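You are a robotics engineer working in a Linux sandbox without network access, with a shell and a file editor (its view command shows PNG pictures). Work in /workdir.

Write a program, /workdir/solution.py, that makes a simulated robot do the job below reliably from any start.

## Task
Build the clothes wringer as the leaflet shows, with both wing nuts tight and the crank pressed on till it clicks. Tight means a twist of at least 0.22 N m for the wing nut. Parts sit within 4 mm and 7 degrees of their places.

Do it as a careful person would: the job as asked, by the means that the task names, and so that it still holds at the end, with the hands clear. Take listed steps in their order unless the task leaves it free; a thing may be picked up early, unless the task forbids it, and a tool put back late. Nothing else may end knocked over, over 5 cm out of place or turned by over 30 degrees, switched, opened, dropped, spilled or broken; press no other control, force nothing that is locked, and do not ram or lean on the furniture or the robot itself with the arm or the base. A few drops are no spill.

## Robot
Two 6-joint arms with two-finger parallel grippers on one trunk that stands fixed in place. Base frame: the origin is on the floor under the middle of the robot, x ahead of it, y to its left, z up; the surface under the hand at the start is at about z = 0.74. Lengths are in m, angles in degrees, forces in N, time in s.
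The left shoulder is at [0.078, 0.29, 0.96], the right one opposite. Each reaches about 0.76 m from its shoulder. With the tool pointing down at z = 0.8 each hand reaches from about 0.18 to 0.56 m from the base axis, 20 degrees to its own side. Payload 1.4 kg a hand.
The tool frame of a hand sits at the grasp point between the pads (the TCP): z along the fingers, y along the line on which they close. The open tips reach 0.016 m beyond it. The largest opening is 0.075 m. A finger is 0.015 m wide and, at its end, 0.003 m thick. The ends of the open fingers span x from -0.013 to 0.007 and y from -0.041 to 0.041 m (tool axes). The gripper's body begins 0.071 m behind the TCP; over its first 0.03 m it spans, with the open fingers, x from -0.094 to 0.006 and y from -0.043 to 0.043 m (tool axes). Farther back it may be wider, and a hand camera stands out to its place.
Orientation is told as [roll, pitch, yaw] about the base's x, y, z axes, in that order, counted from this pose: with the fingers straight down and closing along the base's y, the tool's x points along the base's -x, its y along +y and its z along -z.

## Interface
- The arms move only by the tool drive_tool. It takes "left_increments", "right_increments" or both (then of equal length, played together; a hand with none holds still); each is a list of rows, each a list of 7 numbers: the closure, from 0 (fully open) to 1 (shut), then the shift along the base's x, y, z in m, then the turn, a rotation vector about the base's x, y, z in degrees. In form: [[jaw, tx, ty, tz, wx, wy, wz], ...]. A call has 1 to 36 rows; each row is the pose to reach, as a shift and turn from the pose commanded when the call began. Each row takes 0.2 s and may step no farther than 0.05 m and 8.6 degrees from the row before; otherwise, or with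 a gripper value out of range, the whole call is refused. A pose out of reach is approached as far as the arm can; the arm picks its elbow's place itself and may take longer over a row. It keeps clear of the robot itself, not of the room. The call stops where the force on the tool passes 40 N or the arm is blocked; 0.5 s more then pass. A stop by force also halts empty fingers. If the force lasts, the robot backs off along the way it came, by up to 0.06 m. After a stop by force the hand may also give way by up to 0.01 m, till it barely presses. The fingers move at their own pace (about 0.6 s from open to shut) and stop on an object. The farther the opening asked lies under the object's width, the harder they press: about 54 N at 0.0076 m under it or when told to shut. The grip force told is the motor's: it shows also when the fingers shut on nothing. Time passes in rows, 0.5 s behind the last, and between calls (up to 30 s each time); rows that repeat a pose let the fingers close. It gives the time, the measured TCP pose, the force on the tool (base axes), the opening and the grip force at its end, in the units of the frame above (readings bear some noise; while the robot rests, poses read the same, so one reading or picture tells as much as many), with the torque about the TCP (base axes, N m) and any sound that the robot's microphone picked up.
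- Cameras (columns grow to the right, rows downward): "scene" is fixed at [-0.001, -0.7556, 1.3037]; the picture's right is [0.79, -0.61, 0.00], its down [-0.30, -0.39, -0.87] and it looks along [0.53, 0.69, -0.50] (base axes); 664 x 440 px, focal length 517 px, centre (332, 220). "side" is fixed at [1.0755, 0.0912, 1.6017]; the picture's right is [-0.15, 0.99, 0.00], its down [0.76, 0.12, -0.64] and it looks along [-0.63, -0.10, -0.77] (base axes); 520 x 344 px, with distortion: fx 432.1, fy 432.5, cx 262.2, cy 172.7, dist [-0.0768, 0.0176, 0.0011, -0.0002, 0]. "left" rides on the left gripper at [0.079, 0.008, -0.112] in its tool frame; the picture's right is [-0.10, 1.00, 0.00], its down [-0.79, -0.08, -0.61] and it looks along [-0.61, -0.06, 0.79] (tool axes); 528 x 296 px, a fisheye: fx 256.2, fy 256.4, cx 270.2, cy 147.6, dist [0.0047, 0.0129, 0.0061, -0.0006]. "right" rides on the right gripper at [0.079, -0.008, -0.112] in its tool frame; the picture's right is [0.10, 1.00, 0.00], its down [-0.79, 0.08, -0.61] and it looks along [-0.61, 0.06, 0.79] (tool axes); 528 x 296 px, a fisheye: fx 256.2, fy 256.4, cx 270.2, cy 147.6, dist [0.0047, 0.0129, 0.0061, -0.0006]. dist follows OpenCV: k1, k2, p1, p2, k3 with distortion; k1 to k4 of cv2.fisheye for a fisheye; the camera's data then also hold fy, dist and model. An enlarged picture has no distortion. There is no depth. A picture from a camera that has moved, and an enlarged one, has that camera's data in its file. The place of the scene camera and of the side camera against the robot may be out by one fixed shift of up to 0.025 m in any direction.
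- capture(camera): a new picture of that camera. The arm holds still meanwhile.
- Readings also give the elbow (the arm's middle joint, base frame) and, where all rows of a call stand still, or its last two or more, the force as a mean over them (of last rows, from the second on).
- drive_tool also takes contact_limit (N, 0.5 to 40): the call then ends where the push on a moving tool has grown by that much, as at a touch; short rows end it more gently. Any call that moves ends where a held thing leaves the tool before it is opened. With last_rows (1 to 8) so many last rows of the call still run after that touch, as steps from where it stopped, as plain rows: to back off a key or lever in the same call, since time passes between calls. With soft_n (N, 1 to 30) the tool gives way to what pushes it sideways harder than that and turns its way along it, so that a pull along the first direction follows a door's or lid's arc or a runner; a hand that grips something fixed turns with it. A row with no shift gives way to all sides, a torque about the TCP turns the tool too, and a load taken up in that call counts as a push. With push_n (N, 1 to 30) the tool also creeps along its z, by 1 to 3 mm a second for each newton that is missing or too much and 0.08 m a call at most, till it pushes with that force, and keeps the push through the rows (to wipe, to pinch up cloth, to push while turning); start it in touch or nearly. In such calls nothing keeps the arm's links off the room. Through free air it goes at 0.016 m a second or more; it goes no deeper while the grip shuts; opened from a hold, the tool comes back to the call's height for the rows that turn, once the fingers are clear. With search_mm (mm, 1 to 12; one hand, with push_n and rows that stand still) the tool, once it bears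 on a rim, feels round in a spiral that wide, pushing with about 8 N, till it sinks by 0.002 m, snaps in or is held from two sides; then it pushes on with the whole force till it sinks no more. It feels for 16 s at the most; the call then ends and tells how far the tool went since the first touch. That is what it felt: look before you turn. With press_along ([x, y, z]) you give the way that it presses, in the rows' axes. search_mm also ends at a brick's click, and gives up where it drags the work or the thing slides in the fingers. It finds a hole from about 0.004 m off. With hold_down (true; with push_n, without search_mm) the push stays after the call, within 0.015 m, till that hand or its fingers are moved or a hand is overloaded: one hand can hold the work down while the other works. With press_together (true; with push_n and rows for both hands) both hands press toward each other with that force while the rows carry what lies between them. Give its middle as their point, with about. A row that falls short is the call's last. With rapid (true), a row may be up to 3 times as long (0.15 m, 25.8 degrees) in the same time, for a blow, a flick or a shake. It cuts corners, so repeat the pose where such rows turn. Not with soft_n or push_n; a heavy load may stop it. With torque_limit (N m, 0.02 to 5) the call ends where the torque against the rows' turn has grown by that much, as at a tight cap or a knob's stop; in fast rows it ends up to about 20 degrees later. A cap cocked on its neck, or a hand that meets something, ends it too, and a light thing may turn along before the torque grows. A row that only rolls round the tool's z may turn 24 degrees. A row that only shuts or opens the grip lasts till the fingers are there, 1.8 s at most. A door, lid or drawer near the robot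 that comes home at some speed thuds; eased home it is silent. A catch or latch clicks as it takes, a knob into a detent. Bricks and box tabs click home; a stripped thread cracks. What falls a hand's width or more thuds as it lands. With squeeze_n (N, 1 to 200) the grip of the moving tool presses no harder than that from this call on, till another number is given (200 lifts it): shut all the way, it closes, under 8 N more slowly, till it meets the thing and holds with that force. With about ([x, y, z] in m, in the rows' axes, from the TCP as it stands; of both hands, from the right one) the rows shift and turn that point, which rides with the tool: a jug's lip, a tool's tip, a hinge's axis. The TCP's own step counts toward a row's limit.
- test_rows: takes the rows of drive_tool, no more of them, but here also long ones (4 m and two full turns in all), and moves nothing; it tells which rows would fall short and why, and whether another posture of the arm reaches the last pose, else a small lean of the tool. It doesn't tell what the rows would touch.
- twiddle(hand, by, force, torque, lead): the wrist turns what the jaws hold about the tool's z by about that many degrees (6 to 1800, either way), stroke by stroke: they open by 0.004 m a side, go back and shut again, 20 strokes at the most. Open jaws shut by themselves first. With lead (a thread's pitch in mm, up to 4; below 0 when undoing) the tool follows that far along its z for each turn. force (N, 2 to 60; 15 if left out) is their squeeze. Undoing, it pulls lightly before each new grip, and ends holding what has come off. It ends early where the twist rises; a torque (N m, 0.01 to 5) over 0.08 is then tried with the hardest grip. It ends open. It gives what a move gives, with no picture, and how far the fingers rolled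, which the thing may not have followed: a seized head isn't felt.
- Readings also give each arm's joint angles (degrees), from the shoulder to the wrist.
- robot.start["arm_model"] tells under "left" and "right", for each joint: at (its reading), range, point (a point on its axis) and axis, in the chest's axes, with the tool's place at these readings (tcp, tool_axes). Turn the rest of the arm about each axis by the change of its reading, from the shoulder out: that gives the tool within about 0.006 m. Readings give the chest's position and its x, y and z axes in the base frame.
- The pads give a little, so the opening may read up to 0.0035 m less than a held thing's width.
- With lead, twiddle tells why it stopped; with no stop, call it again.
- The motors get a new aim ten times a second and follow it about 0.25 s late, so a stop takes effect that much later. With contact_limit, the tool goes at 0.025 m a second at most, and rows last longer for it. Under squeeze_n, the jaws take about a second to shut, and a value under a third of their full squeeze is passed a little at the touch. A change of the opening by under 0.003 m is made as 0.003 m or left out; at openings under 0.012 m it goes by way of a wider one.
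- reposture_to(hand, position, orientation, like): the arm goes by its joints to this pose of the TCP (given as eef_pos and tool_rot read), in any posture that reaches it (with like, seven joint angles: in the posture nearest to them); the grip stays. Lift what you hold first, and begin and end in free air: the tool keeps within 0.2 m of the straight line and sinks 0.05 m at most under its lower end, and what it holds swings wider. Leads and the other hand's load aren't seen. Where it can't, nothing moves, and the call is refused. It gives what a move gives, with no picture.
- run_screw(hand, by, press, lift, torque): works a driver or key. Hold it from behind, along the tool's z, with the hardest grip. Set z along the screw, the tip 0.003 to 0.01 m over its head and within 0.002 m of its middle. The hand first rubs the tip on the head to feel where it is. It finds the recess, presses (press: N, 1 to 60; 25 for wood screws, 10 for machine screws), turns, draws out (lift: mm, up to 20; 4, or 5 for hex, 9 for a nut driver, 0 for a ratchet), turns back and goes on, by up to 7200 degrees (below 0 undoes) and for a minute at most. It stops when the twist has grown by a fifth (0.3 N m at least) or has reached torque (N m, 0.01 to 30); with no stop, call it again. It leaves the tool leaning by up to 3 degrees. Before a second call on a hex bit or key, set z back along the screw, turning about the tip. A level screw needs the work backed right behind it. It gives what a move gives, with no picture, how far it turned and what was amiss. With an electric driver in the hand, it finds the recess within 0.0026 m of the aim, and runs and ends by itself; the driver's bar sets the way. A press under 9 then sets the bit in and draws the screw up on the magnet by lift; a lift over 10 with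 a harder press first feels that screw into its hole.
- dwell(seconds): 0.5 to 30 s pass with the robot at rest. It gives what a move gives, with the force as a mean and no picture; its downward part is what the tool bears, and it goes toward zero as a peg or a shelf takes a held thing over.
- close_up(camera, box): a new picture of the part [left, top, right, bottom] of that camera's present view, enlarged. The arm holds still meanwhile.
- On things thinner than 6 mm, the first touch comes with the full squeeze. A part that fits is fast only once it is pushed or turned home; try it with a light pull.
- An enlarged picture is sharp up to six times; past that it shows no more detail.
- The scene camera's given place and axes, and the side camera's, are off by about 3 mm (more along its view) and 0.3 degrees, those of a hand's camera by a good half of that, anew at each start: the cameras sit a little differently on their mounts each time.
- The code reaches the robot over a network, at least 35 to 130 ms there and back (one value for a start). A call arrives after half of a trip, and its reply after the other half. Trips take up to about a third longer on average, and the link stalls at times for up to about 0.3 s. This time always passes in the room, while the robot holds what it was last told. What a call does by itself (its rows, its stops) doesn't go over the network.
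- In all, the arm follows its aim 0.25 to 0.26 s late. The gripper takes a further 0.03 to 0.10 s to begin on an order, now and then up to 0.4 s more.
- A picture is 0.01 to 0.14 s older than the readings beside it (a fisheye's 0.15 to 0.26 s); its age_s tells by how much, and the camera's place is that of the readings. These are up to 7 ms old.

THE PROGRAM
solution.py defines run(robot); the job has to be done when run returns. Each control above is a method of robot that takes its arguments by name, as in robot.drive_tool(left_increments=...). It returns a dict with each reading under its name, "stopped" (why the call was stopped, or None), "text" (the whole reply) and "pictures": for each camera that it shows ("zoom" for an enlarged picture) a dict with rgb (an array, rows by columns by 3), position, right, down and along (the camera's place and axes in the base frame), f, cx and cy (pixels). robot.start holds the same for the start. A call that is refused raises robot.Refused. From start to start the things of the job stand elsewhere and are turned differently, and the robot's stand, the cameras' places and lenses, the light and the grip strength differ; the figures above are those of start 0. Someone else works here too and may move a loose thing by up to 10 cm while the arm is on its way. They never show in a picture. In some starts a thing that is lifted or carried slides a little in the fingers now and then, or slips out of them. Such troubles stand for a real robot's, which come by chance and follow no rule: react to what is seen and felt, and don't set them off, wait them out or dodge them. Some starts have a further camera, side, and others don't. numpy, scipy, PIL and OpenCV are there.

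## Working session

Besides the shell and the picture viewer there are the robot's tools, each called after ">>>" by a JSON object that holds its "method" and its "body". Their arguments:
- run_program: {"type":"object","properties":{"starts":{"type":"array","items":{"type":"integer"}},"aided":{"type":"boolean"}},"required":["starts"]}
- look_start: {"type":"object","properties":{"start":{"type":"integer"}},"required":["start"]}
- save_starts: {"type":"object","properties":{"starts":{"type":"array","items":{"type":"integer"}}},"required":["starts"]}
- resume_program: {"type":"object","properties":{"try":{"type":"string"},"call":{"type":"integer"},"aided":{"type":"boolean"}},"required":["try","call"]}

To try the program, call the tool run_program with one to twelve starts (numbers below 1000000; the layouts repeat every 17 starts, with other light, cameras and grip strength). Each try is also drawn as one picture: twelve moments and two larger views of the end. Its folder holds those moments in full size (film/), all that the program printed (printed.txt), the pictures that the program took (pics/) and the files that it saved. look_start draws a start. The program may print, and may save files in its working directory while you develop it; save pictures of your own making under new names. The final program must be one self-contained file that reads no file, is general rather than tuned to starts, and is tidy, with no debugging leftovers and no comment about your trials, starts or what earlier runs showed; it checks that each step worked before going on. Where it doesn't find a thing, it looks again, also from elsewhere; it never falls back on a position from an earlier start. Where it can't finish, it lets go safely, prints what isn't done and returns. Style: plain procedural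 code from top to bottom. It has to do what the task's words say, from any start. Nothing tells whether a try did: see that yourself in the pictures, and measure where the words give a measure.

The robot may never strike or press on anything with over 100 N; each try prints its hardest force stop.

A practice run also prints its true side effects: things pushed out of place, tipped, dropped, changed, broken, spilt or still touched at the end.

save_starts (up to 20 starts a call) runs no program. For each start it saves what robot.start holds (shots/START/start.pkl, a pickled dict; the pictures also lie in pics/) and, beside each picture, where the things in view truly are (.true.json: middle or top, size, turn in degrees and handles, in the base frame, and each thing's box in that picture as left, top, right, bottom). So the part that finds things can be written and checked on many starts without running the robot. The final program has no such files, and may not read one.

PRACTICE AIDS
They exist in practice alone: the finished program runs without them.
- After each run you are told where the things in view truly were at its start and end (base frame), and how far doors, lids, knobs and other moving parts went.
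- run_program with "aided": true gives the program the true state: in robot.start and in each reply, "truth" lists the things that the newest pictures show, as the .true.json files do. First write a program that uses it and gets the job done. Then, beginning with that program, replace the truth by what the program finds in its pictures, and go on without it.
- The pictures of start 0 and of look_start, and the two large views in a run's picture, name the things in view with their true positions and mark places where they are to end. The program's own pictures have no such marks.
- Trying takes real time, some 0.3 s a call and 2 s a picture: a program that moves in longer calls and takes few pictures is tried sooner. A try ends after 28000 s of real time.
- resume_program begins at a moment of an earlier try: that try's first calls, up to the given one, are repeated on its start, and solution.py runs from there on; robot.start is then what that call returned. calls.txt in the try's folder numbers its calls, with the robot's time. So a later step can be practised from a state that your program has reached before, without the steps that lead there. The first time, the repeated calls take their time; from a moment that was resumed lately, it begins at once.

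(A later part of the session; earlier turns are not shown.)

View /workdir/runs/058_start130/film.png

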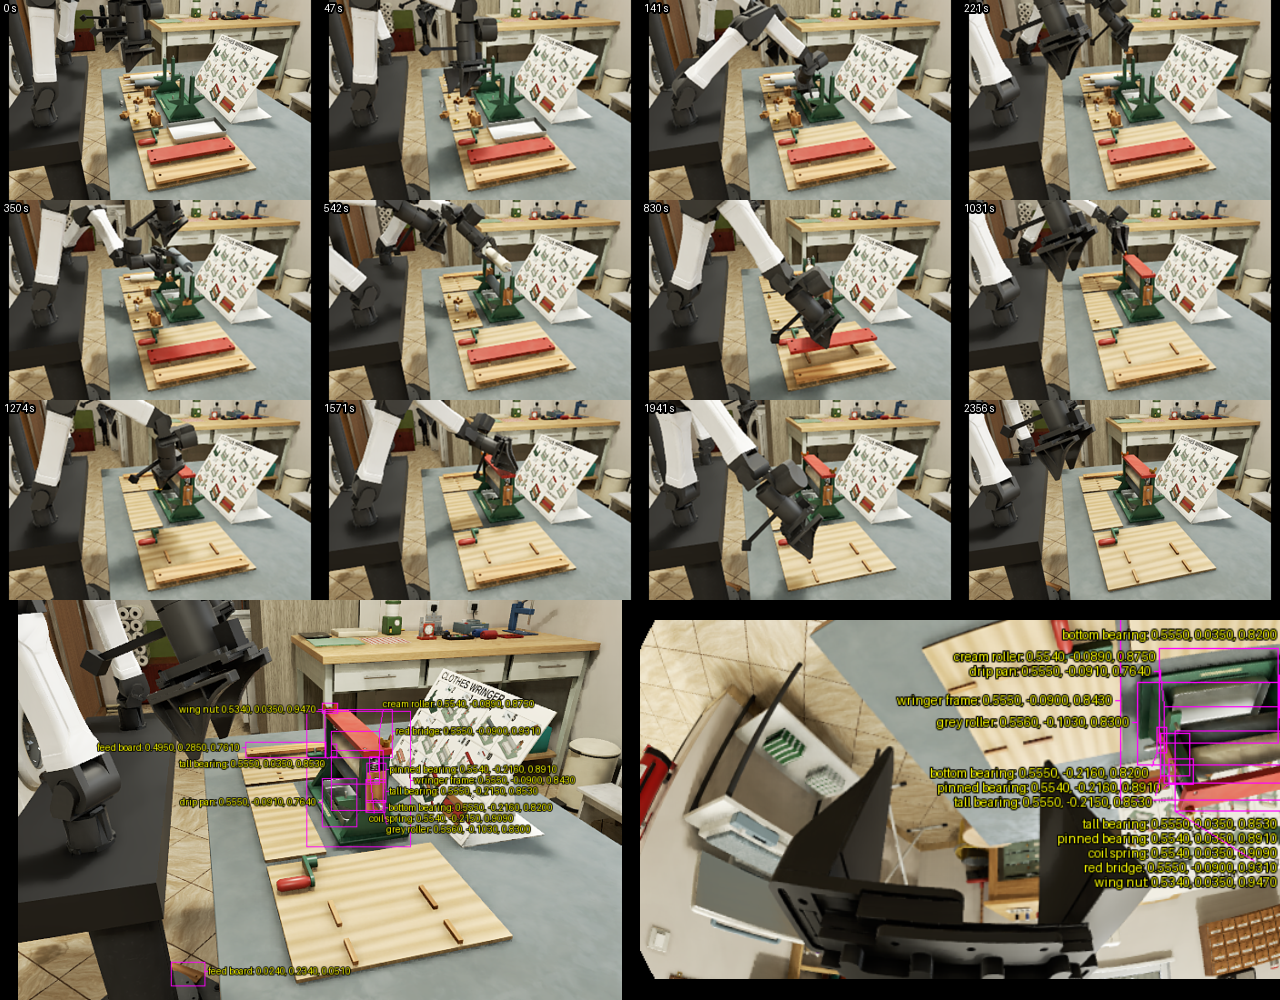

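View /workdir/runs/058_start121/film.png

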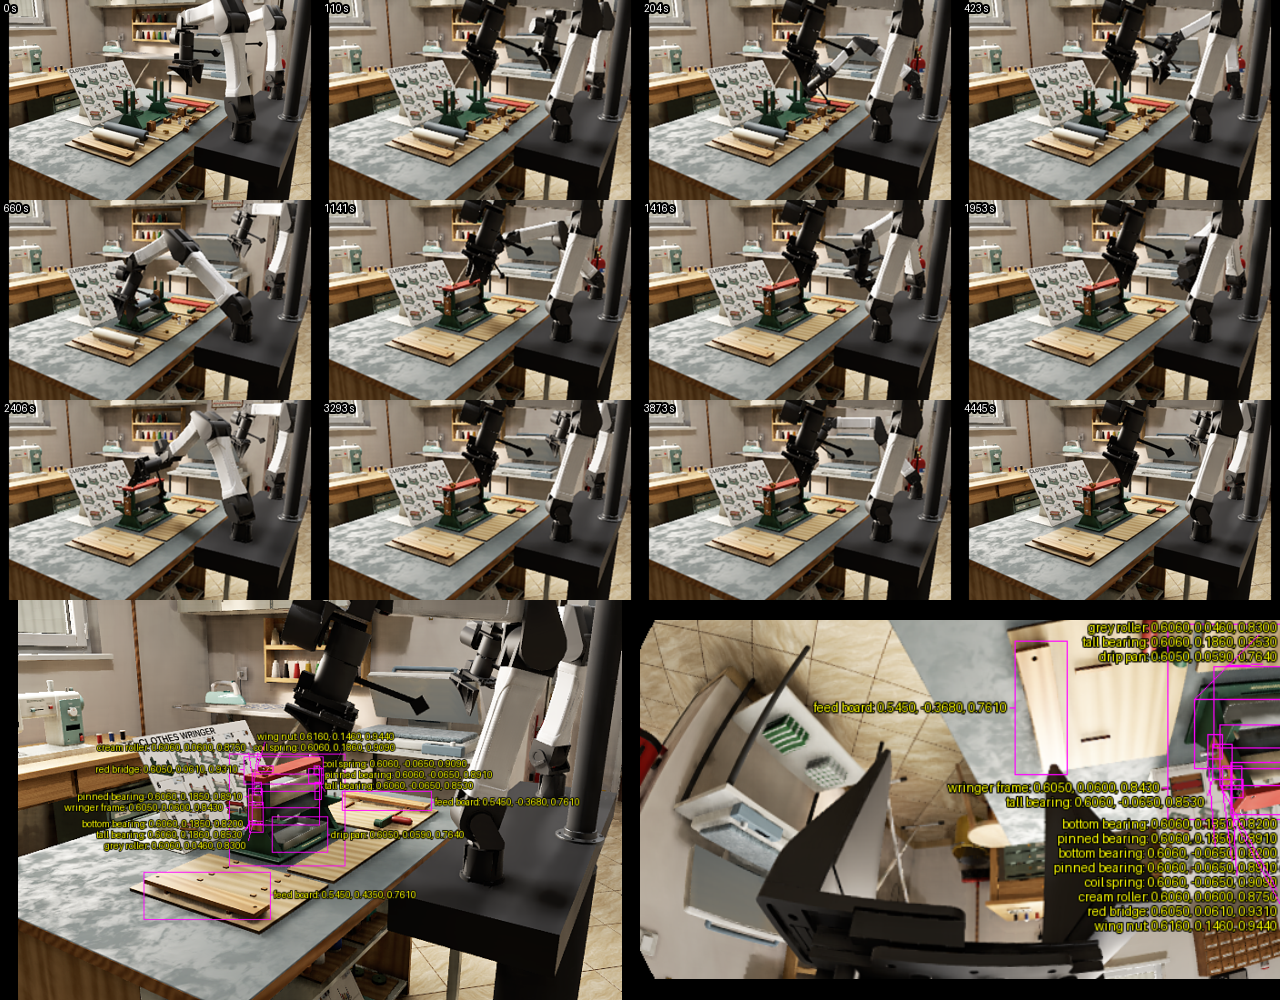

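```bash
cd /workdir; ls runs | tail -30; du -sh /workdir; cat runs/058_start130/printed.txt; echo ----; cat runs/058_start121/printed.txt; ls runs/058_start130 runs/058_start121
```

```text
056_start113
056_start114
056_start115
056_start118
056_start122
056_start99
057_start104
057_start116
057_start117
057_start120
057_start123
057_start124
057_start125
057_start126
057_start127
057_start128
057_start131
057_start78
058_start121
058_start130
058_start132
058_start133
058_start134
058_start135
058_start136
058_start137
058_start139
058_start142
058_start145
058_start95
4.6G	/workdir
feed board: the right arm was stopped: stopped in row 21 (right hand): the held thing left the tool; the commanded pose is now the measured one
feed board: the feed board has slipped out of the fingers
feed board: the feed board was missed by the fingers, which shut to 0 mm
feed board: the feed board was missed by the fingers, which shut to 0 mm
feed board: the feed board is not where it was
feed board: a feed board is missing
feed board: the feed board is not in its seat
feed board: a feed board is missing
Giving up: the feed board could not be fitted
Not done: feed board, feed board, crank
----
wing nut: the wing nut is not in its seat
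wing nut: a wing nut is missing
wing nut: the wing nut is not in its seat
wing nut: a wing nut is missing
wing nut: the wing nut is not in its seat
wing nut: the wing nut is out of reach where it seems to lie
wing nut: a wing nut is missing
wing nut: the wing nut is not in its seat
wing nut: a wing nut is missing
wing nut: the wing nut is not in its seat
wing nut: a wing nut is missing
Giving up: the wing nut could not be fitted
Not done: wing nut, feed board, feed board, crank
runs/058_start121:
calls.txt
film
film.png
pics
printed.txt
solution.py

runs/058_start130:
calls.txt
film
film.png
pics
printed.txt
solution.py
```

```bash
cd /workdir; wc -l src/*.py
```

```text
   203 src/10_geometry.py
   161 src/20_models.py
   209 src/30_vision.py
   205 src/40_arms.py
   274 src/50_motion.py
   185 src/60_sight.py
   287 src/65_search.py
   140 src/70_survey.py
   311 src/75_grips.py
    47 src/80_seats.py
   301 src/85_handling.py
   115 src/88_nuts.py
    93 src/89_crank.py
   289 src/90_fitting.py
   100 src/95_job.py
  2920 total
```

```bash
cd /workdir; cat src/95_job.py src/90_fitting.py
```

```text
# ---------------------------------------------------------------- the job

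MOST_TROUBLES = 11
MOST_STEPS = 40


def held_things():
    return [thing for arm in cell.arms for thing in held_by(arm)]


def look_for(seat):
    """Searches the table for a missing part. If it isn't there, it may be in its seat after all, which is checked next."""
    search(seat.kind)
    if lacking(seat.kind):
        seat.part, seat.troubles = make_thing(seat.kind, seat.goal, cell.frame), seat.troubles + 3
        cell.things.append(seat.part)
        raise RuntimeError(f'a {seat.kind} is missing')


def advance(seat):
    """Takes the next step toward filling a seat."""
    if seat.part is not None:
        if seat.kind == 'wing nut':
            tighten(seat)
        if seat.kind == 'crank':
            press_crank(seat)
        seat.done = True
    elif held_things():
        carry_on(held_things()[0], seat)
    elif lacking(seat.kind):
        look_for(seat)
    else:
        if seat.kind == 'crank':
            find_shaft(seat)
        loose = [thing for thing in held_by(None) if thing.kind == seat.kind]
        on_frame = [thing for thing in loose if middle_of(thing)[2] > cell.table + 0.06]
        pick_up(*choose_pick(on_frame or loose, seat))


def recover(seat):
    """After a trouble, finds out how things stand. A part that keeps giving trouble is laid down, to be taken anew."""
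    for arm in cell.arms:
        relax(arm)
        for thing in held_by(arm):
            check_hold(arm, thing)
            if seat.troubles % 3 == 0:
                put_away(arm, thing)
            else:
                pull_free(arm, thing)
        if not held_by(arm) and finger_room(arm) < 0.015 and seat.troubles % 4:
            let_go(arm, arm.width)
    regain_frame()
    if seat.part is not None:
        check_seat(seat, [])


def fill(seat):
    """Fills a seat step by step, and goes on from where things are if a step goes wrong."""
    step = advance
    for arm in cell.arms:
        arm.tried = []
    for _ in range(MOST_STEPS):
        try:
            step(seat)
            step = advance
        except cell.mishaps as trouble:
            print(f'{seat.kind}: {trouble}')
            seat.troubles, step = seat.troubles + 1, recover
        if seat.done or seat.troubles > MOST_TROUBLES:
            break
    if not seat.done:
        raise RuntimeError(f'the {seat.kind} could not be fitted')


def clear_hand(arm):
    relax(arm)
    for thing in held_by(arm):
        put_away(arm, thing)
    park(arm)


def run(robot):
    set_up(robot)
    cell.seats = leaflet_seats()
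    try:
        find_frame()
        survey()
        for seat in cell.seats:
            fill(seat)
    except cell.mishaps as trouble:
        print(f'Giving up: {trouble}')
    for arm in cell.arms:
        try:
            clear_hand(arm)
        except cell.mishaps as trouble:
            print(f'The {arm.name} hand is not clear: {trouble}')
    undone = [seat.kind for seat in cell.seats if not seat.done]
    print('Not done: ' + ', '.join(undone) if undone else 'The wringer is built.')


# ---------------------------------------------------------------- fitting parts into their seats

FASTENERS = {'wing nut': 7 * MM, 'crank': 10 * MM}
PUSHES = {'grey roller': 2, 'cream roller': 2, 'drip pan': 3, 'bridge': 3, 'feed board': 4}
OVER_BEARINGS = 26 * MM


def site_points(seat, level):
    """The seat's sites with the part at that distance from its place."""
    return apply(cell.frame.pose, apply(seat.place, seat.sites) - level * seat.way)


def across(seat, vectors):
    """The two components, in the frame's axes, that lie across the seat's way."""
    return np.delete(vectors, np.abs(seat.way).argmax(), axis=-1)


def vagueness(seat, spread):
    """How large a spread of a site's place is against the seat's aim, and along the way against 2 mm."""
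    axes = cell.frame.pose[:3, :3]
    sizes = np.sqrt(np.diag(axes.T @ spread[:3, :3] @ axes))
    return max(*across(seat, sizes) / seat.aim, sizes @ np.abs(seat.way) / (2 * MM))


def vantages(arm, thing, seat, level):
    """For near and far looks at a part before its seat: the points looked at, the distances, the sides and their costs.

    A look costs the more, the less it would tell of how the part lies to its seat, and if it has been tried.
    """
    points, screens = site_points(seat, level), arm_bodies(other_arm(arm))
    sides = np.array(2 * directions((22, 40, 60, 78), 180 - arm.side * np.arange(-60, 121, 15)))
    far = np.arange(len(sides)) >= len(sides) / 2
    distances = 0.22 + 0.07 * far + 0.4 * np.ptp(points[:, 1])
    eyes = points.mean(0) + distances[:, None] * sides
    costs = sum((10 * (np.linalg.norm(eyes - eye, axis=1) < 0.12) for eye in seat.eyes), 3.0 * far)
    for point in points:
        belief = inverse(doubt_against_frame(thing, point) + spread_of(0.7 * MM, 0.3))
        for number, eye in enumerate(eyes):
            blur = sum(blur_from(eye, point, body, screens) for body in (cell.frame, thing))
            costs[number] += 25 * np.log(vagueness(seat, inverse(belief + inverse(blur)))) / len(points)
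    return points, distances, sides, costs


def post_camera(arm, seat, looks, avoid=()):
    """Brings a hand's camera to the best of the looks that it can reach. Tells whether there was one."""
    posted = look_from(arm, *looks, avoid)
    seat.eyes += [eye_of(arm)] * posted
    return posted


def post_watcher(arm, thing, seat, level):
    """Has the other hand watch the held part and the frame, out of the working hand's way. Tells whether it sees the frame."""
    watcher, last, seen = other_arm(arm), part_at(seat, seat.height) @ inverse(thing.pose), set()
    tools = [last, last @ pose(-0.06 * Z), shifted(last, 0.06 * Z)]
    if thing.kind == 'wing nut':
        tools += [about(cell.frame.pose @ seat.place, turn(Z, -angle)) @ last for angle in (STROKE / 2, STROKE)]
    avoid = [body for tool in tools for body in arm_bodies(arm, tool, 0.06)]
    for enough in (1.3, 1.8, np.inf):
        if not post_camera(watcher, seat, vantages(watcher, thing, seat, level), avoid):
            break
        seen = measure([watcher], thing, seat, level, 0.2) | measure([watcher], thing, seat, level)
        if len(seen) == 2 and all(vagueness(seat, doubt_against_frame(thing, point)) < enough for point in site_points(seat, level)):
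            break
    return 'frame' in seen


def measure(cameras, thing, seat, level, radius=0.06):
    """Looks at the frame and the part at the seat's sites. Returns the kinds of those that were seen."""
    points = site_points(seat, level)
    seen = set()
    for camera in cameras:
        screens = bodies_of([cell.frame]) + [body for arm in cell.arms for body in arm_bodies(arm)[:3]]
        shown = [point for point in points if in_lens(camera, point)[1] > 0
                 and screened(screens, eye_of(camera), point + block((-15, 15), (-15, 15), (5, 20)) * MM).mean() < 0.8]
        close = shown and radius < 0.1 and seat.kind != 'drip pan'
        for point, reach in [(point, radius) for point in shown] if close else [(points.mean(0), 0.2)]:
            view = snap(camera, point, reach)
            framed = observe(view, cell.frame, 6)
            seen |= {'frame'} if framed else set()
            seen |= {thing.kind} if observe(view, thing, bold=framed or thing.holder is not other_arm(camera)) else set()
    return seen


def part_at(seat, level):
    """The pose that is aimed at for the part at that distance from its place."""
    return cell.frame.pose @ shifted(seat.goal, seat.aside - level * seat.way)


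def offsets(thing, seat, level):
    """How far the part's sites lie from where they are aimed at for a level, in the frame's axes."""
    symmetry = min(symmetries(thing.kind), key=lambda symmetry: gap(seat.place @ symmetry, seat.goal)[1])
    sites = apply(inverse(symmetry), seat.sites)
    return (apply(place_of(thing), sites) - apply(part_at(seat, level), sites)) @ cell.frame.pose[:3, :3]


def level_of(thing, seat):
    """How far the part's hindmost site has still to go."""
    return (-offsets(thing, seat, 0) @ seat.way).max()


def line_up(arm, thing, seat, cameras, level):
    for attempt in range(6):
        tool = part_at(seat, level) @ inverse(thing.pose)
        if clearance(gripper(arm.width), tool[None], obstacles_for(thing))[0] < -MM:
            raise RuntimeError(f'the {thing.kind} has shifted in the fingers')
        settle(arm, tool, cell.frame.pose[:3, :3] @ seat.way)
        if attempt > 1 and gap(true_pose(arm), tool)[0] > 7 * MM:
            raise RuntimeError(f'something holds the {thing.kind} back')
        if thing.kind not in measure(cameras, thing, seat, level):
            check_hold(arm, thing)
        if (np.abs(across(seat, offsets(thing, seat, level))) < seat.aim).all():
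            break


def rub(arm, thing, seat, radius):
    """Leads a part round a small circle while it bears lightly, so that it drops over its pins or between its ribs.

    It may turn between the pads meanwhile.
    """
    tool = part_at(seat, min(seat.mouth - 5 * MM, level_of(thing, seat) - 4 * MM)) @ inverse(thing.pose)
    circle = [shifted(tool, radius * rot(Z, angle) @ X) for angle in range(0, 420, 30)]
    work(arm, circle + [tool] * 2, 0.002)
    cell.doubt += upset(thing) / 36


def ease_in(arm, thing, seat, cameras, level):
    """Moves the part on to a level, a large one with more pushes if it lags. Tells whether its guides have taken it."""
    way, taken = cell.frame.pose[:3, :3] @ seat.way, max(seat.mouth - 4 * MM, level + 2 * MM)
    for push in range(PUSHES.get(thing.kind, 1)):
        if push and 'roller' not in thing.kind and level_of(thing, seat) > seat.mouth - 4 * MM:
            rub(arm, thing, seat, (0.5 + 1.5 * push if thing.kind == 'feed board' else 2) * MM)
            work(arm, [part_at(seat, level) @ inverse(thing.pose)] * 2, 0.002)
        else:
            drive(arm, [shifted(arm.command, (level_of(thing, seat) - level) * way)] * 3, 0.002)
        measure(cameras, thing, seat, level)
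        if level_of(thing, seat) < min(taken, level + (2 + 3 * (push > 0)) * MM):
            break
    if thing.kind == 'drip pan':
        return level_of(thing, seat) < seat.mouth and (np.abs(across(seat, offsets(thing, seat, level).mean(0))) < seat.aim).all()
    if thing.kind == 'wing nut':
        return start_thread(arm, seat, part_at(seat, seat.height) @ inverse(thing.pose))
    if thing.kind == 'crank':
        return slide_on(arm, thing, seat, cameras)
    astray = thing.kind in PLANKS and (np.abs(across(seat, offsets(thing, seat, level) + seat.aside)) > 3.3 * seat.aim).any()
    return level_of(thing, seat) < taken and not astray


def slide_on(arm, crank, seat, cameras):
    """Pushes the held crank lightly along the shaft. Tells whether it got so far that it will hang there."""
    for force in (1.5, 3, 4.5, 6):
        if level_of(crank, seat) < seat.height:
            break
        arm.thrusts = [(crank.pose[:3, 3], force * cell.frame.pose[:3, 1])]
        drive(arm, [arm.command] * 3, 0.003)
        measure(cameras, crank, seat, seat.height)
    relax(arm)
    return level_of(crank, seat) < seat.height + 3 * MM


def lower(arm, distance):
    """Lowers a held part between its guides in short stretches, until it has gone so far or sticks."""
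    start = true_pose(arm)
    for depth in np.linspace(0, distance, int(distance / 0.02) + 2)[1:]:
        target = shifted(start, -depth * Z)
        if work(arm, [target] * 2, 0.007) or gap(true_pose(arm), target)[0] > 0.008:
            return relax(arm)


def insert(arm, thing, seat):
    """Lines the held part up before its seat, eases it in as far as the height of its release and lets go.

    If it lands on its guides instead, it is lifted and tried again, aimed a little aside and watched from elsewhere.
    """
    def tool(level):
        return part_at(seat, level) @ inverse(thing.pose)

    park(other_arm(arm))
    seat.aside, hover, entered = np.zeros(3), seat.mouth + 4 * MM, max(seat.height, seat.mouth - 0.01)
    arm.tried.append(tool(seat.height))
    travel(arm, tool(hover + 0.014))
    check_hold(arm, thing)
    seen = measure([arm], thing, seat, hover + 0.014)
    cameras = [arm] + [other_arm(arm)] * post_watcher(arm, thing, seat, hover + 0.014)
    if 'frame' not in seen and len(cameras) < 2:
        cell.doubt += upset(cell.frame)
        raise RuntimeError('the frame is not seen where it was')
    for attempt in range(5):
        line_up(arm, thing, seat, cameras, hover)
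        if ease_in(arm, thing, seat, cameras, entered):
            break
        miss = offsets(thing, seat, hover).mean(0) * (1 - np.abs(seat.way))
        if thing.kind != 'drip pan':
            seat.aside = rot(seat.way, 120) @ seat.aside if attempt else -seat.aim.mean() * unit(miss)
        glide(arm, shifted(true_pose(arm), -0.015 * cell.frame.pose[:3, :3] @ seat.way), pace=0.005)
        check_hold(arm, thing)
        if attempt % 2 == (thing.kind not in PLANKS):
            cameras = [arm] + [other_arm(arm)] * post_watcher(arm, thing, seat, level_of(thing, seat))
    else:
        raise RuntimeError(f'the {thing.kind} does not go in')
    seat.aside = np.zeros(3)
    if 'roller' in thing.kind:
        lower(arm, level_of(thing, seat) - OVER_BEARINGS - 0.014)
        line_up(arm, thing, seat, cameras, OVER_BEARINGS)
        entered = OVER_BEARINGS
    if seat.height < entered and thing.kind != 'crank':
        lower(arm, np.clip(level_of(thing, seat), entered - 5 * MM, entered + 3 * MM) - seat.height)
    if thing.borne > 2:
        thing.borne = 0.0
        limit_sag(arm)
        drive(arm, [arm.command] * 2, 0.004)
    hand_over(thing, cell.frame)
    if thing.kind in FASTENERS:
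        seat.goal = pose(seat.place[:3, 3], thing.pose[:3, :3])
    else:
        thing.pose = seat.goal = min(seat.place @ symmetries(thing.kind), key=lambda place: gap(place, seat.goal)[1])
    seat.part = thing
    let_go(arm, thing.width)
    check_seat(seat, cameras)


def sits(seat, cameras):
    """Whether the cameras show the part in its seat; a fastener need only be started."""
    thing, rest = seat.part, FASTENERS.get(seat.kind, 0)
    thing.pose = shifted(seat.goal, -rest / 2 * seat.way)
    doubt = 1.5 * MM + np.abs(seat.way) * rest / 3
    if thing.kind == 'wing nut':
        seen = any([look_at_nut(camera, thing, doubt) for camera in cameras])
    else:
        take_up(thing, doubt, 1.5)
        seen = thing.kind in measure(cameras, thing, seat, rest / 2)
    upright = 'roller' in thing.kind or rest or abs(thing.pose[2, 2]) > np.cos(np.radians(6))
    shift = apply(thing.pose, thing.model.centre) - apply(seat.goal, thing.model.centre) if not rest else offsets(thing, seat, 0)[0]
    return (seen and upright and -3 * MM < level_of(thing, seat) < rest + 2.5 * MM
            and np.linalg.norm(across(seat, shift)) < (3 if thing.kind == 'drip pan' else 3.8) * MM
            and np.abs(across(seat, offsets(thing, seat, 0))).max() < 6 * MM)


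def find_stray(thing, seat, views):
    """Gives a part the pose in which it has stuck in its guides, or in which a plank has come to lie by its pins.

    Tells whether there is such a pose.
    """
    def evidence(level):
        thing.pose = shifted(seat.goal, -level * seat.way)
        take_up(thing, 4 * MM, min(8, 0.4 / thing.model.size))
        return sum(fit_in(view, thing, cell.doubt).evidence for view in views)

    if thing.kind not in PLANKS:
        evidence(max(np.arange(0, seat.mouth + 0.012, 0.008), key=evidence))
        return True
    known, middle = parts_known(but=thing), apply(cell.frame.pose, seat.place[:3, 3])
    rotations = [cell.frame.pose[:3, :3] @ rot(Z, yaw) @ rot(X, tilt) @ rot(Y, lean)
                 for yaw, tilt, lean in block((-4, 0, 4), (-3, 0, 3), range(-54, 55, 18))]
    finds = [weigh(led_by(view, views), thing.kind, place, known) for view in views for level in middle[2] + np.array([0, 0.012])
             for place in candidates(view, thing.kind, rotations, level, middle[:2] - 0.05, middle[:2] + 0.05, known, 4)]
    best = max(finds, key=lambda find: find.evidence)
    thing.pose = inverse(cell.frame.pose) @ best.place
    take_up(thing, MM, 1)
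    return best.evidence > 30


def check_seat(seat, cameras):
    """Makes sure that the part sits, if need be by looks from elsewhere. If it doesn't, it is a loose part again."""
    if cameras and sits(seat, cameras):
        return
    thing, views, times_high = seat.part, [], 0
    arm = cell.arms[int(seat.place[1, 3] < 0)]
    for arm in (arm, arm, other_arm(arm)):
        thing.pose = shifted(seat.goal, -seat.mouth * seat.way)
        park(other_arm(arm))
        thing.pose = seat.goal
        take_up(thing, 4 * MM, 2)
        looks = vantages(arm, thing, seat, 0)
        thing.pose = shifted(seat.goal, -seat.mouth * seat.way)
        if post_camera(arm, seat, looks):
            views.append(snap(arm, site_points(seat, seat.mouth / 2).mean(0), thing.model.size + seat.mouth / 2 + 0.03))
            observe(views[-1], cell.frame, 6)
            if sits(seat, [arm]):
                return
            times_high += level_of(thing, seat) > FASTENERS.get(seat.kind, 5 * MM) + 4 * MM
        if times_high > 1:
            break
    seat.part = None
    if not (views and find_stray(thing, seat, views) and sum(observe(view, thing, 8) for view in views)):
        lose(thing, 'is not in its seat')
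    hand_over(thing, None)
    raise RuntimeError(f'the {thing.kind} sits amiss')
```

```bash
cd /workdir; cat src/88_nuts.py src/70_survey.py; wc -l runs/058_start121/calls.txt runs/058_start130/calls.txt; head -5 runs/058_start121/calls.txt | cut -c1-200; ls runs/058_start121/pics | wc -l; ls runs/058_start121/pics | head
```

```text
# ---------------------------------------------------------------- turning the wing nuts
# The studs are out of reach for an upright hand, so a nearly level hand swings about them in quarter turns.
# It holds the nut by the wings' ends and along the wings by turns.

PITCH = MM
TIGHT = 0.37
SWING_OPENING = 0.052


def swing_pose(nut, heading):
    """The tool's pose for holding a nut on its stud, for one heading of the hand or many."""
    return pose(place_of(nut)[:3, 3], rot(Z, heading)) @ tool_pose((2 * MM, 0, 14.5 * MM), 70)


def heading_of(arm):
    along = true_pose(arm)[:3, 2]
    return np.degrees(np.arctan2(along[1], along[0]))


def swing_end(arm, nut):
    """The heading at which the strokes end, so that they lie in the middle of the hand's room."""
    headings = np.arange(-120, 121, 5)
    tools = swing_pose(nut, headings)
    free = reach_costs(arm, tools, [pose(0.03 * Z)]) < 1.5
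    free &= clearance(gripper(SWING_OPENING)[2:], tools, surroundings(arm), 0.02) > 0.012
    if free.sum() < 20:
        raise RuntimeError('there is no room to turn the wing nut')
    return max(headings[free].min(), headings[free].mean() - 50)


def swing(arm, nut, heading, **options):
    start = heading_of(arm)
    return work(arm, swing_pose(nut, np.linspace(start, heading, int(abs(heading - start) / 7.2) + 2))[1:], **options)


def look_at_nut(arm, nut, doubt):
    """Measures a nut on its stud, however its wings stand. Tells whether it is there."""
    def evidence(yaw):
        nut.pose = expected @ turn(Z, yaw)
        take_up(nut, doubt, (0.5, 0.5, 10))
        return fit_in(view, nut, cell.doubt).evidence

    view, expected = snap(arm, middle_of(nut), 0.045), nut.pose
    evidence(max(range(-90, 90, 30), key=evidence))
    seen = observe(view, nut, 0)
    observe(view, cell.frame, 6, bold=False)
    return seen


def follow_nut(arm, seat, slide):
    """Measures a nut that is known to be on its stud, while the frame may have slid by so much under the hand."""
    nut = seat.part
    nut.pose = pose((*seat.place[:2, 3], nut.pose[2, 3]), rot(Z, yaw_of(nut.pose)))
    cell.doubt[FRAME_ERRORS, FRAME_ERRORS] += spread_of((slide, slide, 0), (0, 0, 100 * slide))
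    return look_at_nut(arm, nut, np.array([0.2, 0.2, 0.4]) * MM)


def stroke(arm, nut, end):
    """Grips the nut and turns it toward a heading, in small steps once it bears. Tells whether it got tight."""
    set_jaws(arm, 0)
    start, width, bearing = heading_of(arm), arm.width, False
    for _ in range(25):
        if bearing:
            stopped = swing(arm, nut, heading_of(arm) - 5)
        else:
            stopped = swing(arm, nut, end, torque_limit=0.25)
        twist = arm.torque[2] * (not stopped)
        bearing = stopped or twist > 0.15
        if twist > TIGHT or heading_of(arm) < end + 4 or arm.width < width - 1.2 * MM:
            break
    turned_by = heading_of(arm) - start
    nut.pose = shifted(nut.pose @ turn(Z, turned_by), turned_by / 360 * PITCH * Z)
    set_jaws(arm, SWING_OPENING)
    return twist > TIGHT


def tighten(seat):
    def next_heading():
        return end + 15 + (yaw_of(place_of(nut)) + 3 - end - 15) % 90

    nut, arm = seat.part, cell.arms[int(seat.place[1, 3] < 0)]
    park(other_arm(arm))
    set_jaws(arm, SWING_OPENING)
    end = swing_end(arm, nut)
    travel(arm, shifted(swing_pose(nut, next_heading()), 0.02 * Z))
    follow_nut(arm, seat, MM)
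    glide(arm, swing_pose(nut, next_heading()), pace=0.007)
    for _ in range(45):
        seen = follow_nut(arm, seat, MM) or follow_nut(arm, seat, 5 * MM)
        if abs(next_heading() - heading_of(arm)) > 3:
            swing(arm, nut, next_heading())
        if not seen or stroke(arm, nut, end):
            break
        swing(arm, nut, next_heading())
    else:
        seen = False
    tight = seen and nut.pose[2, 3] < seat.place[2, 3] + 2 * MM and follow_nut(arm, seat, 4 * MM)
    let_go(arm, SWING_OPENING)
    cell.doubt += upset(cell.frame) / 4
    if not tight:
        raise RuntimeError('the wing nut is not tight')
    regain_frame()


def start_thread(arm, seat, tool):
    """Gives the held nut its first quarter turn. Tells whether it then withstands a light pull."""
    work(arm, [about(cell.frame.pose @ seat.place, turn(Z, -angle)) @ tool for angle in np.linspace(0, STROKE, 13)[1:]])
    height = arm.reading[2, 3]
    drive(arm, [shifted(arm.command, 0.01 * Z)] * 2, 0.004)
    caught = arm.reading[2, 3] < height + 3 * MM
    if caught:
        drive(arm, [shifted(arm.command, -0.008 * Z)], 0.004)
    return caught


def frame_in(view, yaws):
    """The best pose and score of the frame in a view of the whole table."""
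    places = candidates(view, 'frame', turned([UPRIGHT], *yaws), cell.table, (0.25, -0.36), (0.85, 0.36))
    fits = [refine([view], [(FRAME, place)], apply(place, FRAME.centre), spread_of(0.015, (0.3, 0.3, 4)), (6, 4, 3))
            for place in places]
    return max(((fit.motion @ place, fit.score) for fit, place in zip(fits, places)), key=lambda entry: entry[1])


def in_frame(*point):
    return apply(cell.frame.pose, point)


def sight_frame(arm, bearing, leans=(50, 60, 40)):
    """Measures the frame, and with it the arm, from a good way off."""
    middle = in_frame(0, 0.04 * arm.side, 0.09)
    bearings = 180 - arm.side * (bearing + np.array([0, -15, 15, -30]))
    return look_from(arm, middle, 0.36, directions(leans, bearings)) and observe(snap(arm, middle, 0.17), cell.frame, 25)


def find_frame():
    """Finds the frame roughly with a fixed camera, then exactly with both hands' cameras."""
    cell.frame = make_thing('frame', np.eye(4))
    cameras = [name for name in ('scene', 'side') if name in cell.robot.start['pictures']]
    for camera, yaws in [('scene', (-18, 19, 6))] + [(name, (-90, 90, 6)) for name in cameras]:
        height, width = cell.robot.start['pictures'][camera]['rgb'].shape[:2]
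        view = make_view(cell.robot.close_up(camera=camera, box=[0, 0, width, height])['pictures']['zoom'])
        place, score = frame_in(view, yaws)
        if score > 0.5:
            put_frame(place, 0.025)
            cell.things = [cell.frame]
        for arm in cell.arms:
            park(arm)
        if score > 0.5 and all([calibrate(arm) for arm in cell.arms]):
            cell.fixtures.append((LEAFLET, cell.frame.pose))
            return
    raise RuntimeError('the frame was not found')


def regain_frame():
    """Measures the frame from afar, and finds it anew if it has been moved."""
    for arm in sorted(cell.arms, key=lambda arm: len(held_by(arm))):
        for bearing in (30, 0):
            if look_from(arm, in_frame(0, 0, 0.09), 0.42, directions((45, 55, 35), 180 - arm.side * (bearing + np.array([0, -15, 15])))):
                view = snap(arm, in_frame(0, 0, 0.09), 0.24)
                if observe(view, cell.frame, 7):
                    return
                place, score = frame_in(view, (yaw_of(cell.frame.pose) - 24, yaw_of(cell.frame.pose) + 25, 6))
                believed = cell.frame.pose
                put_frame(place, 6 * MM)
                if observe(view, cell.frame, 8):
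                    return
                cell.frame.pose = believed
        park(arm)
    raise RuntimeError('the frame was not found again')


def put_frame(place, doubt):
    cell.frame.pose = pose((*place[:2, 3], cell.table), rot(Z, yaw_of(place)))
    set_doubt(FRAME_ERRORS, spread_of((doubt, doubt, doubt / 8), (0.05, 0.05, 1)))


def yaw_of(place):
    return np.degrees(np.arctan2(place[1, 0], place[0, 0]))


def calibrate(arm):
    set_jaws(arm, OPENING)
    find_fingers(arm)
    seen = sum(sight_frame(arm, bearing) for bearing in (50, 5))
    park(arm)
    return seen > 0


def views_of(arm, point, distance, radius, leans, bearing):
    """A list with one view of a point from above, or an empty one if the camera can't get there."""
    if not look_from(arm, point, distance, directions(leans, 180 - arm.side * (bearing + np.array([0, -20, 20, -45, 45, 80])))):
        return []
    view = snap(arm, point, radius)
    observe(view, cell.frame, 8)
    return [view]


def survey():
    """Finds the loose parts, which are laid out beside the frame and before it."""
    beside, before = [], []
    for arm in cell.arms:
        beside.append(views_of(arm, in_frame(-0.08, 0.31 * arm.side, 0.02), 0.47, 0.25, (35, 45, 25), 10)
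                      + views_of(arm, in_frame(-0.17, 0.29 * arm.side, 0.02), 0.34, 0.17, (20, 30, 10), -10))
        before += views_of(arm, in_frame(-0.17, 0.12 * arm.side, 0.02), 0.3, 0.115, (20, 30, 10), 30)
        before += views_of(arm, in_frame(-0.17, 0, 0.02), 0.3, 0.115, (30, 20, 40), 50)
        park(arm)
    for view in sum(beside, before):
        update_view(view)
    find_large_parts([(in_frame(-0.165, 0, 0), before)], ['parts board'], 0.06)
    for board in cell.things[1:]:
        board.pose = resting(board.kind, rot(Z, yaw_of(board.pose)), middle_of(board), cell.table)
    find_large_parts([(in_frame(-0.07, 0.32 * arm.side, 0), views) for arm, views in zip(cell.arms, beside)], LARGE_PARTS, 0.17)
    find_small_parts(before, SMALL_PARTS)
    for kind in SMALL_PARTS + LARGE_PARTS:
        search(kind)


def forget_gone(views):
    """Forgets the loose parts that the views should show but don't."""
    for thing in held_by(None):
        if thing.kind in SMALL_PARTS + LARGE_PARTS:
            others = bodies_of(other for other in cell.things if other is not thing)
            middle = apply(thing.pose, thing.model.centre)
            showing = [view for view in views if in_picture(view, project(view, middle), 60)
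                       and view.f * thing.model.size / np.linalg.norm(middle - view.pose[:3, 3]) > 28
                       and not screened(others + view.screens, view.pose[:3, 3], middle[None])[0]]
            if len(showing) > 1 and not any(weigh([view], thing.kind, thing.pose, others, False).sightings for view in showing):
                forget(thing)


def forget(thing):
    cell.lost[thing.kind].append(middle_of(thing))
    cell.things = [other for other in cell.things if other is not thing]
    cell.subject = None


def search(kind):
    """Looks for a lacking kind of part over all the table in reach, from where it was last seen outward."""
    distance, radius, step = (0.3, 0.125, 0.15) if kind in SMALL_PARTS else (0.42, 0.23, 0.27)
    near = np.r_[[in_frame(-0.17, 0, 0), *cell.lost[kind]][-1][:2], cell.table + 0.02]
    spots = block(np.arange(0.19 + step / 2, 0.72, step), np.arange(-0.54, 0.6, step), near[2:])
    for spot in [near, *spots[np.argsort(np.linalg.norm(spots - near, axis=1))]]:
        if not lacking(kind):
            break
        arm = min(cell.arms, key=lambda arm: np.linalg.norm(arm.foot - spot) + len(held_by(arm)))
        park(other_arm(arm))
        views = views_of(arm, spot, distance, radius, (20, 30, 10, 45), -10) + views_of(arm, spot, distance, radius, (35, 45, 25), 50)
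        forget_gone(views)
        if kind in SMALL_PARTS:
            for toppled in (False, True):
                find_small_parts(views, SMALL_PARTS, toppled)
        else:
            find_large_parts([(spot, views)], LARGE_PARTS, 0.17, True)
 1746 runs/058_start121/calls.txt
 1186 runs/058_start130/calls.txt
 2932 total
1 0.1 s close_up
2 3.5 s drive_tool
3 5.4 s drive_tool
4 6.1 s drive_tool
5 6.2 s close_up
1416
000_left.json
000_left.png
000_right.json
000_right.png
000_scene.json
000_scene.png
000_side.json
000_side.png
001_zoom.json
001_zoom.png
```

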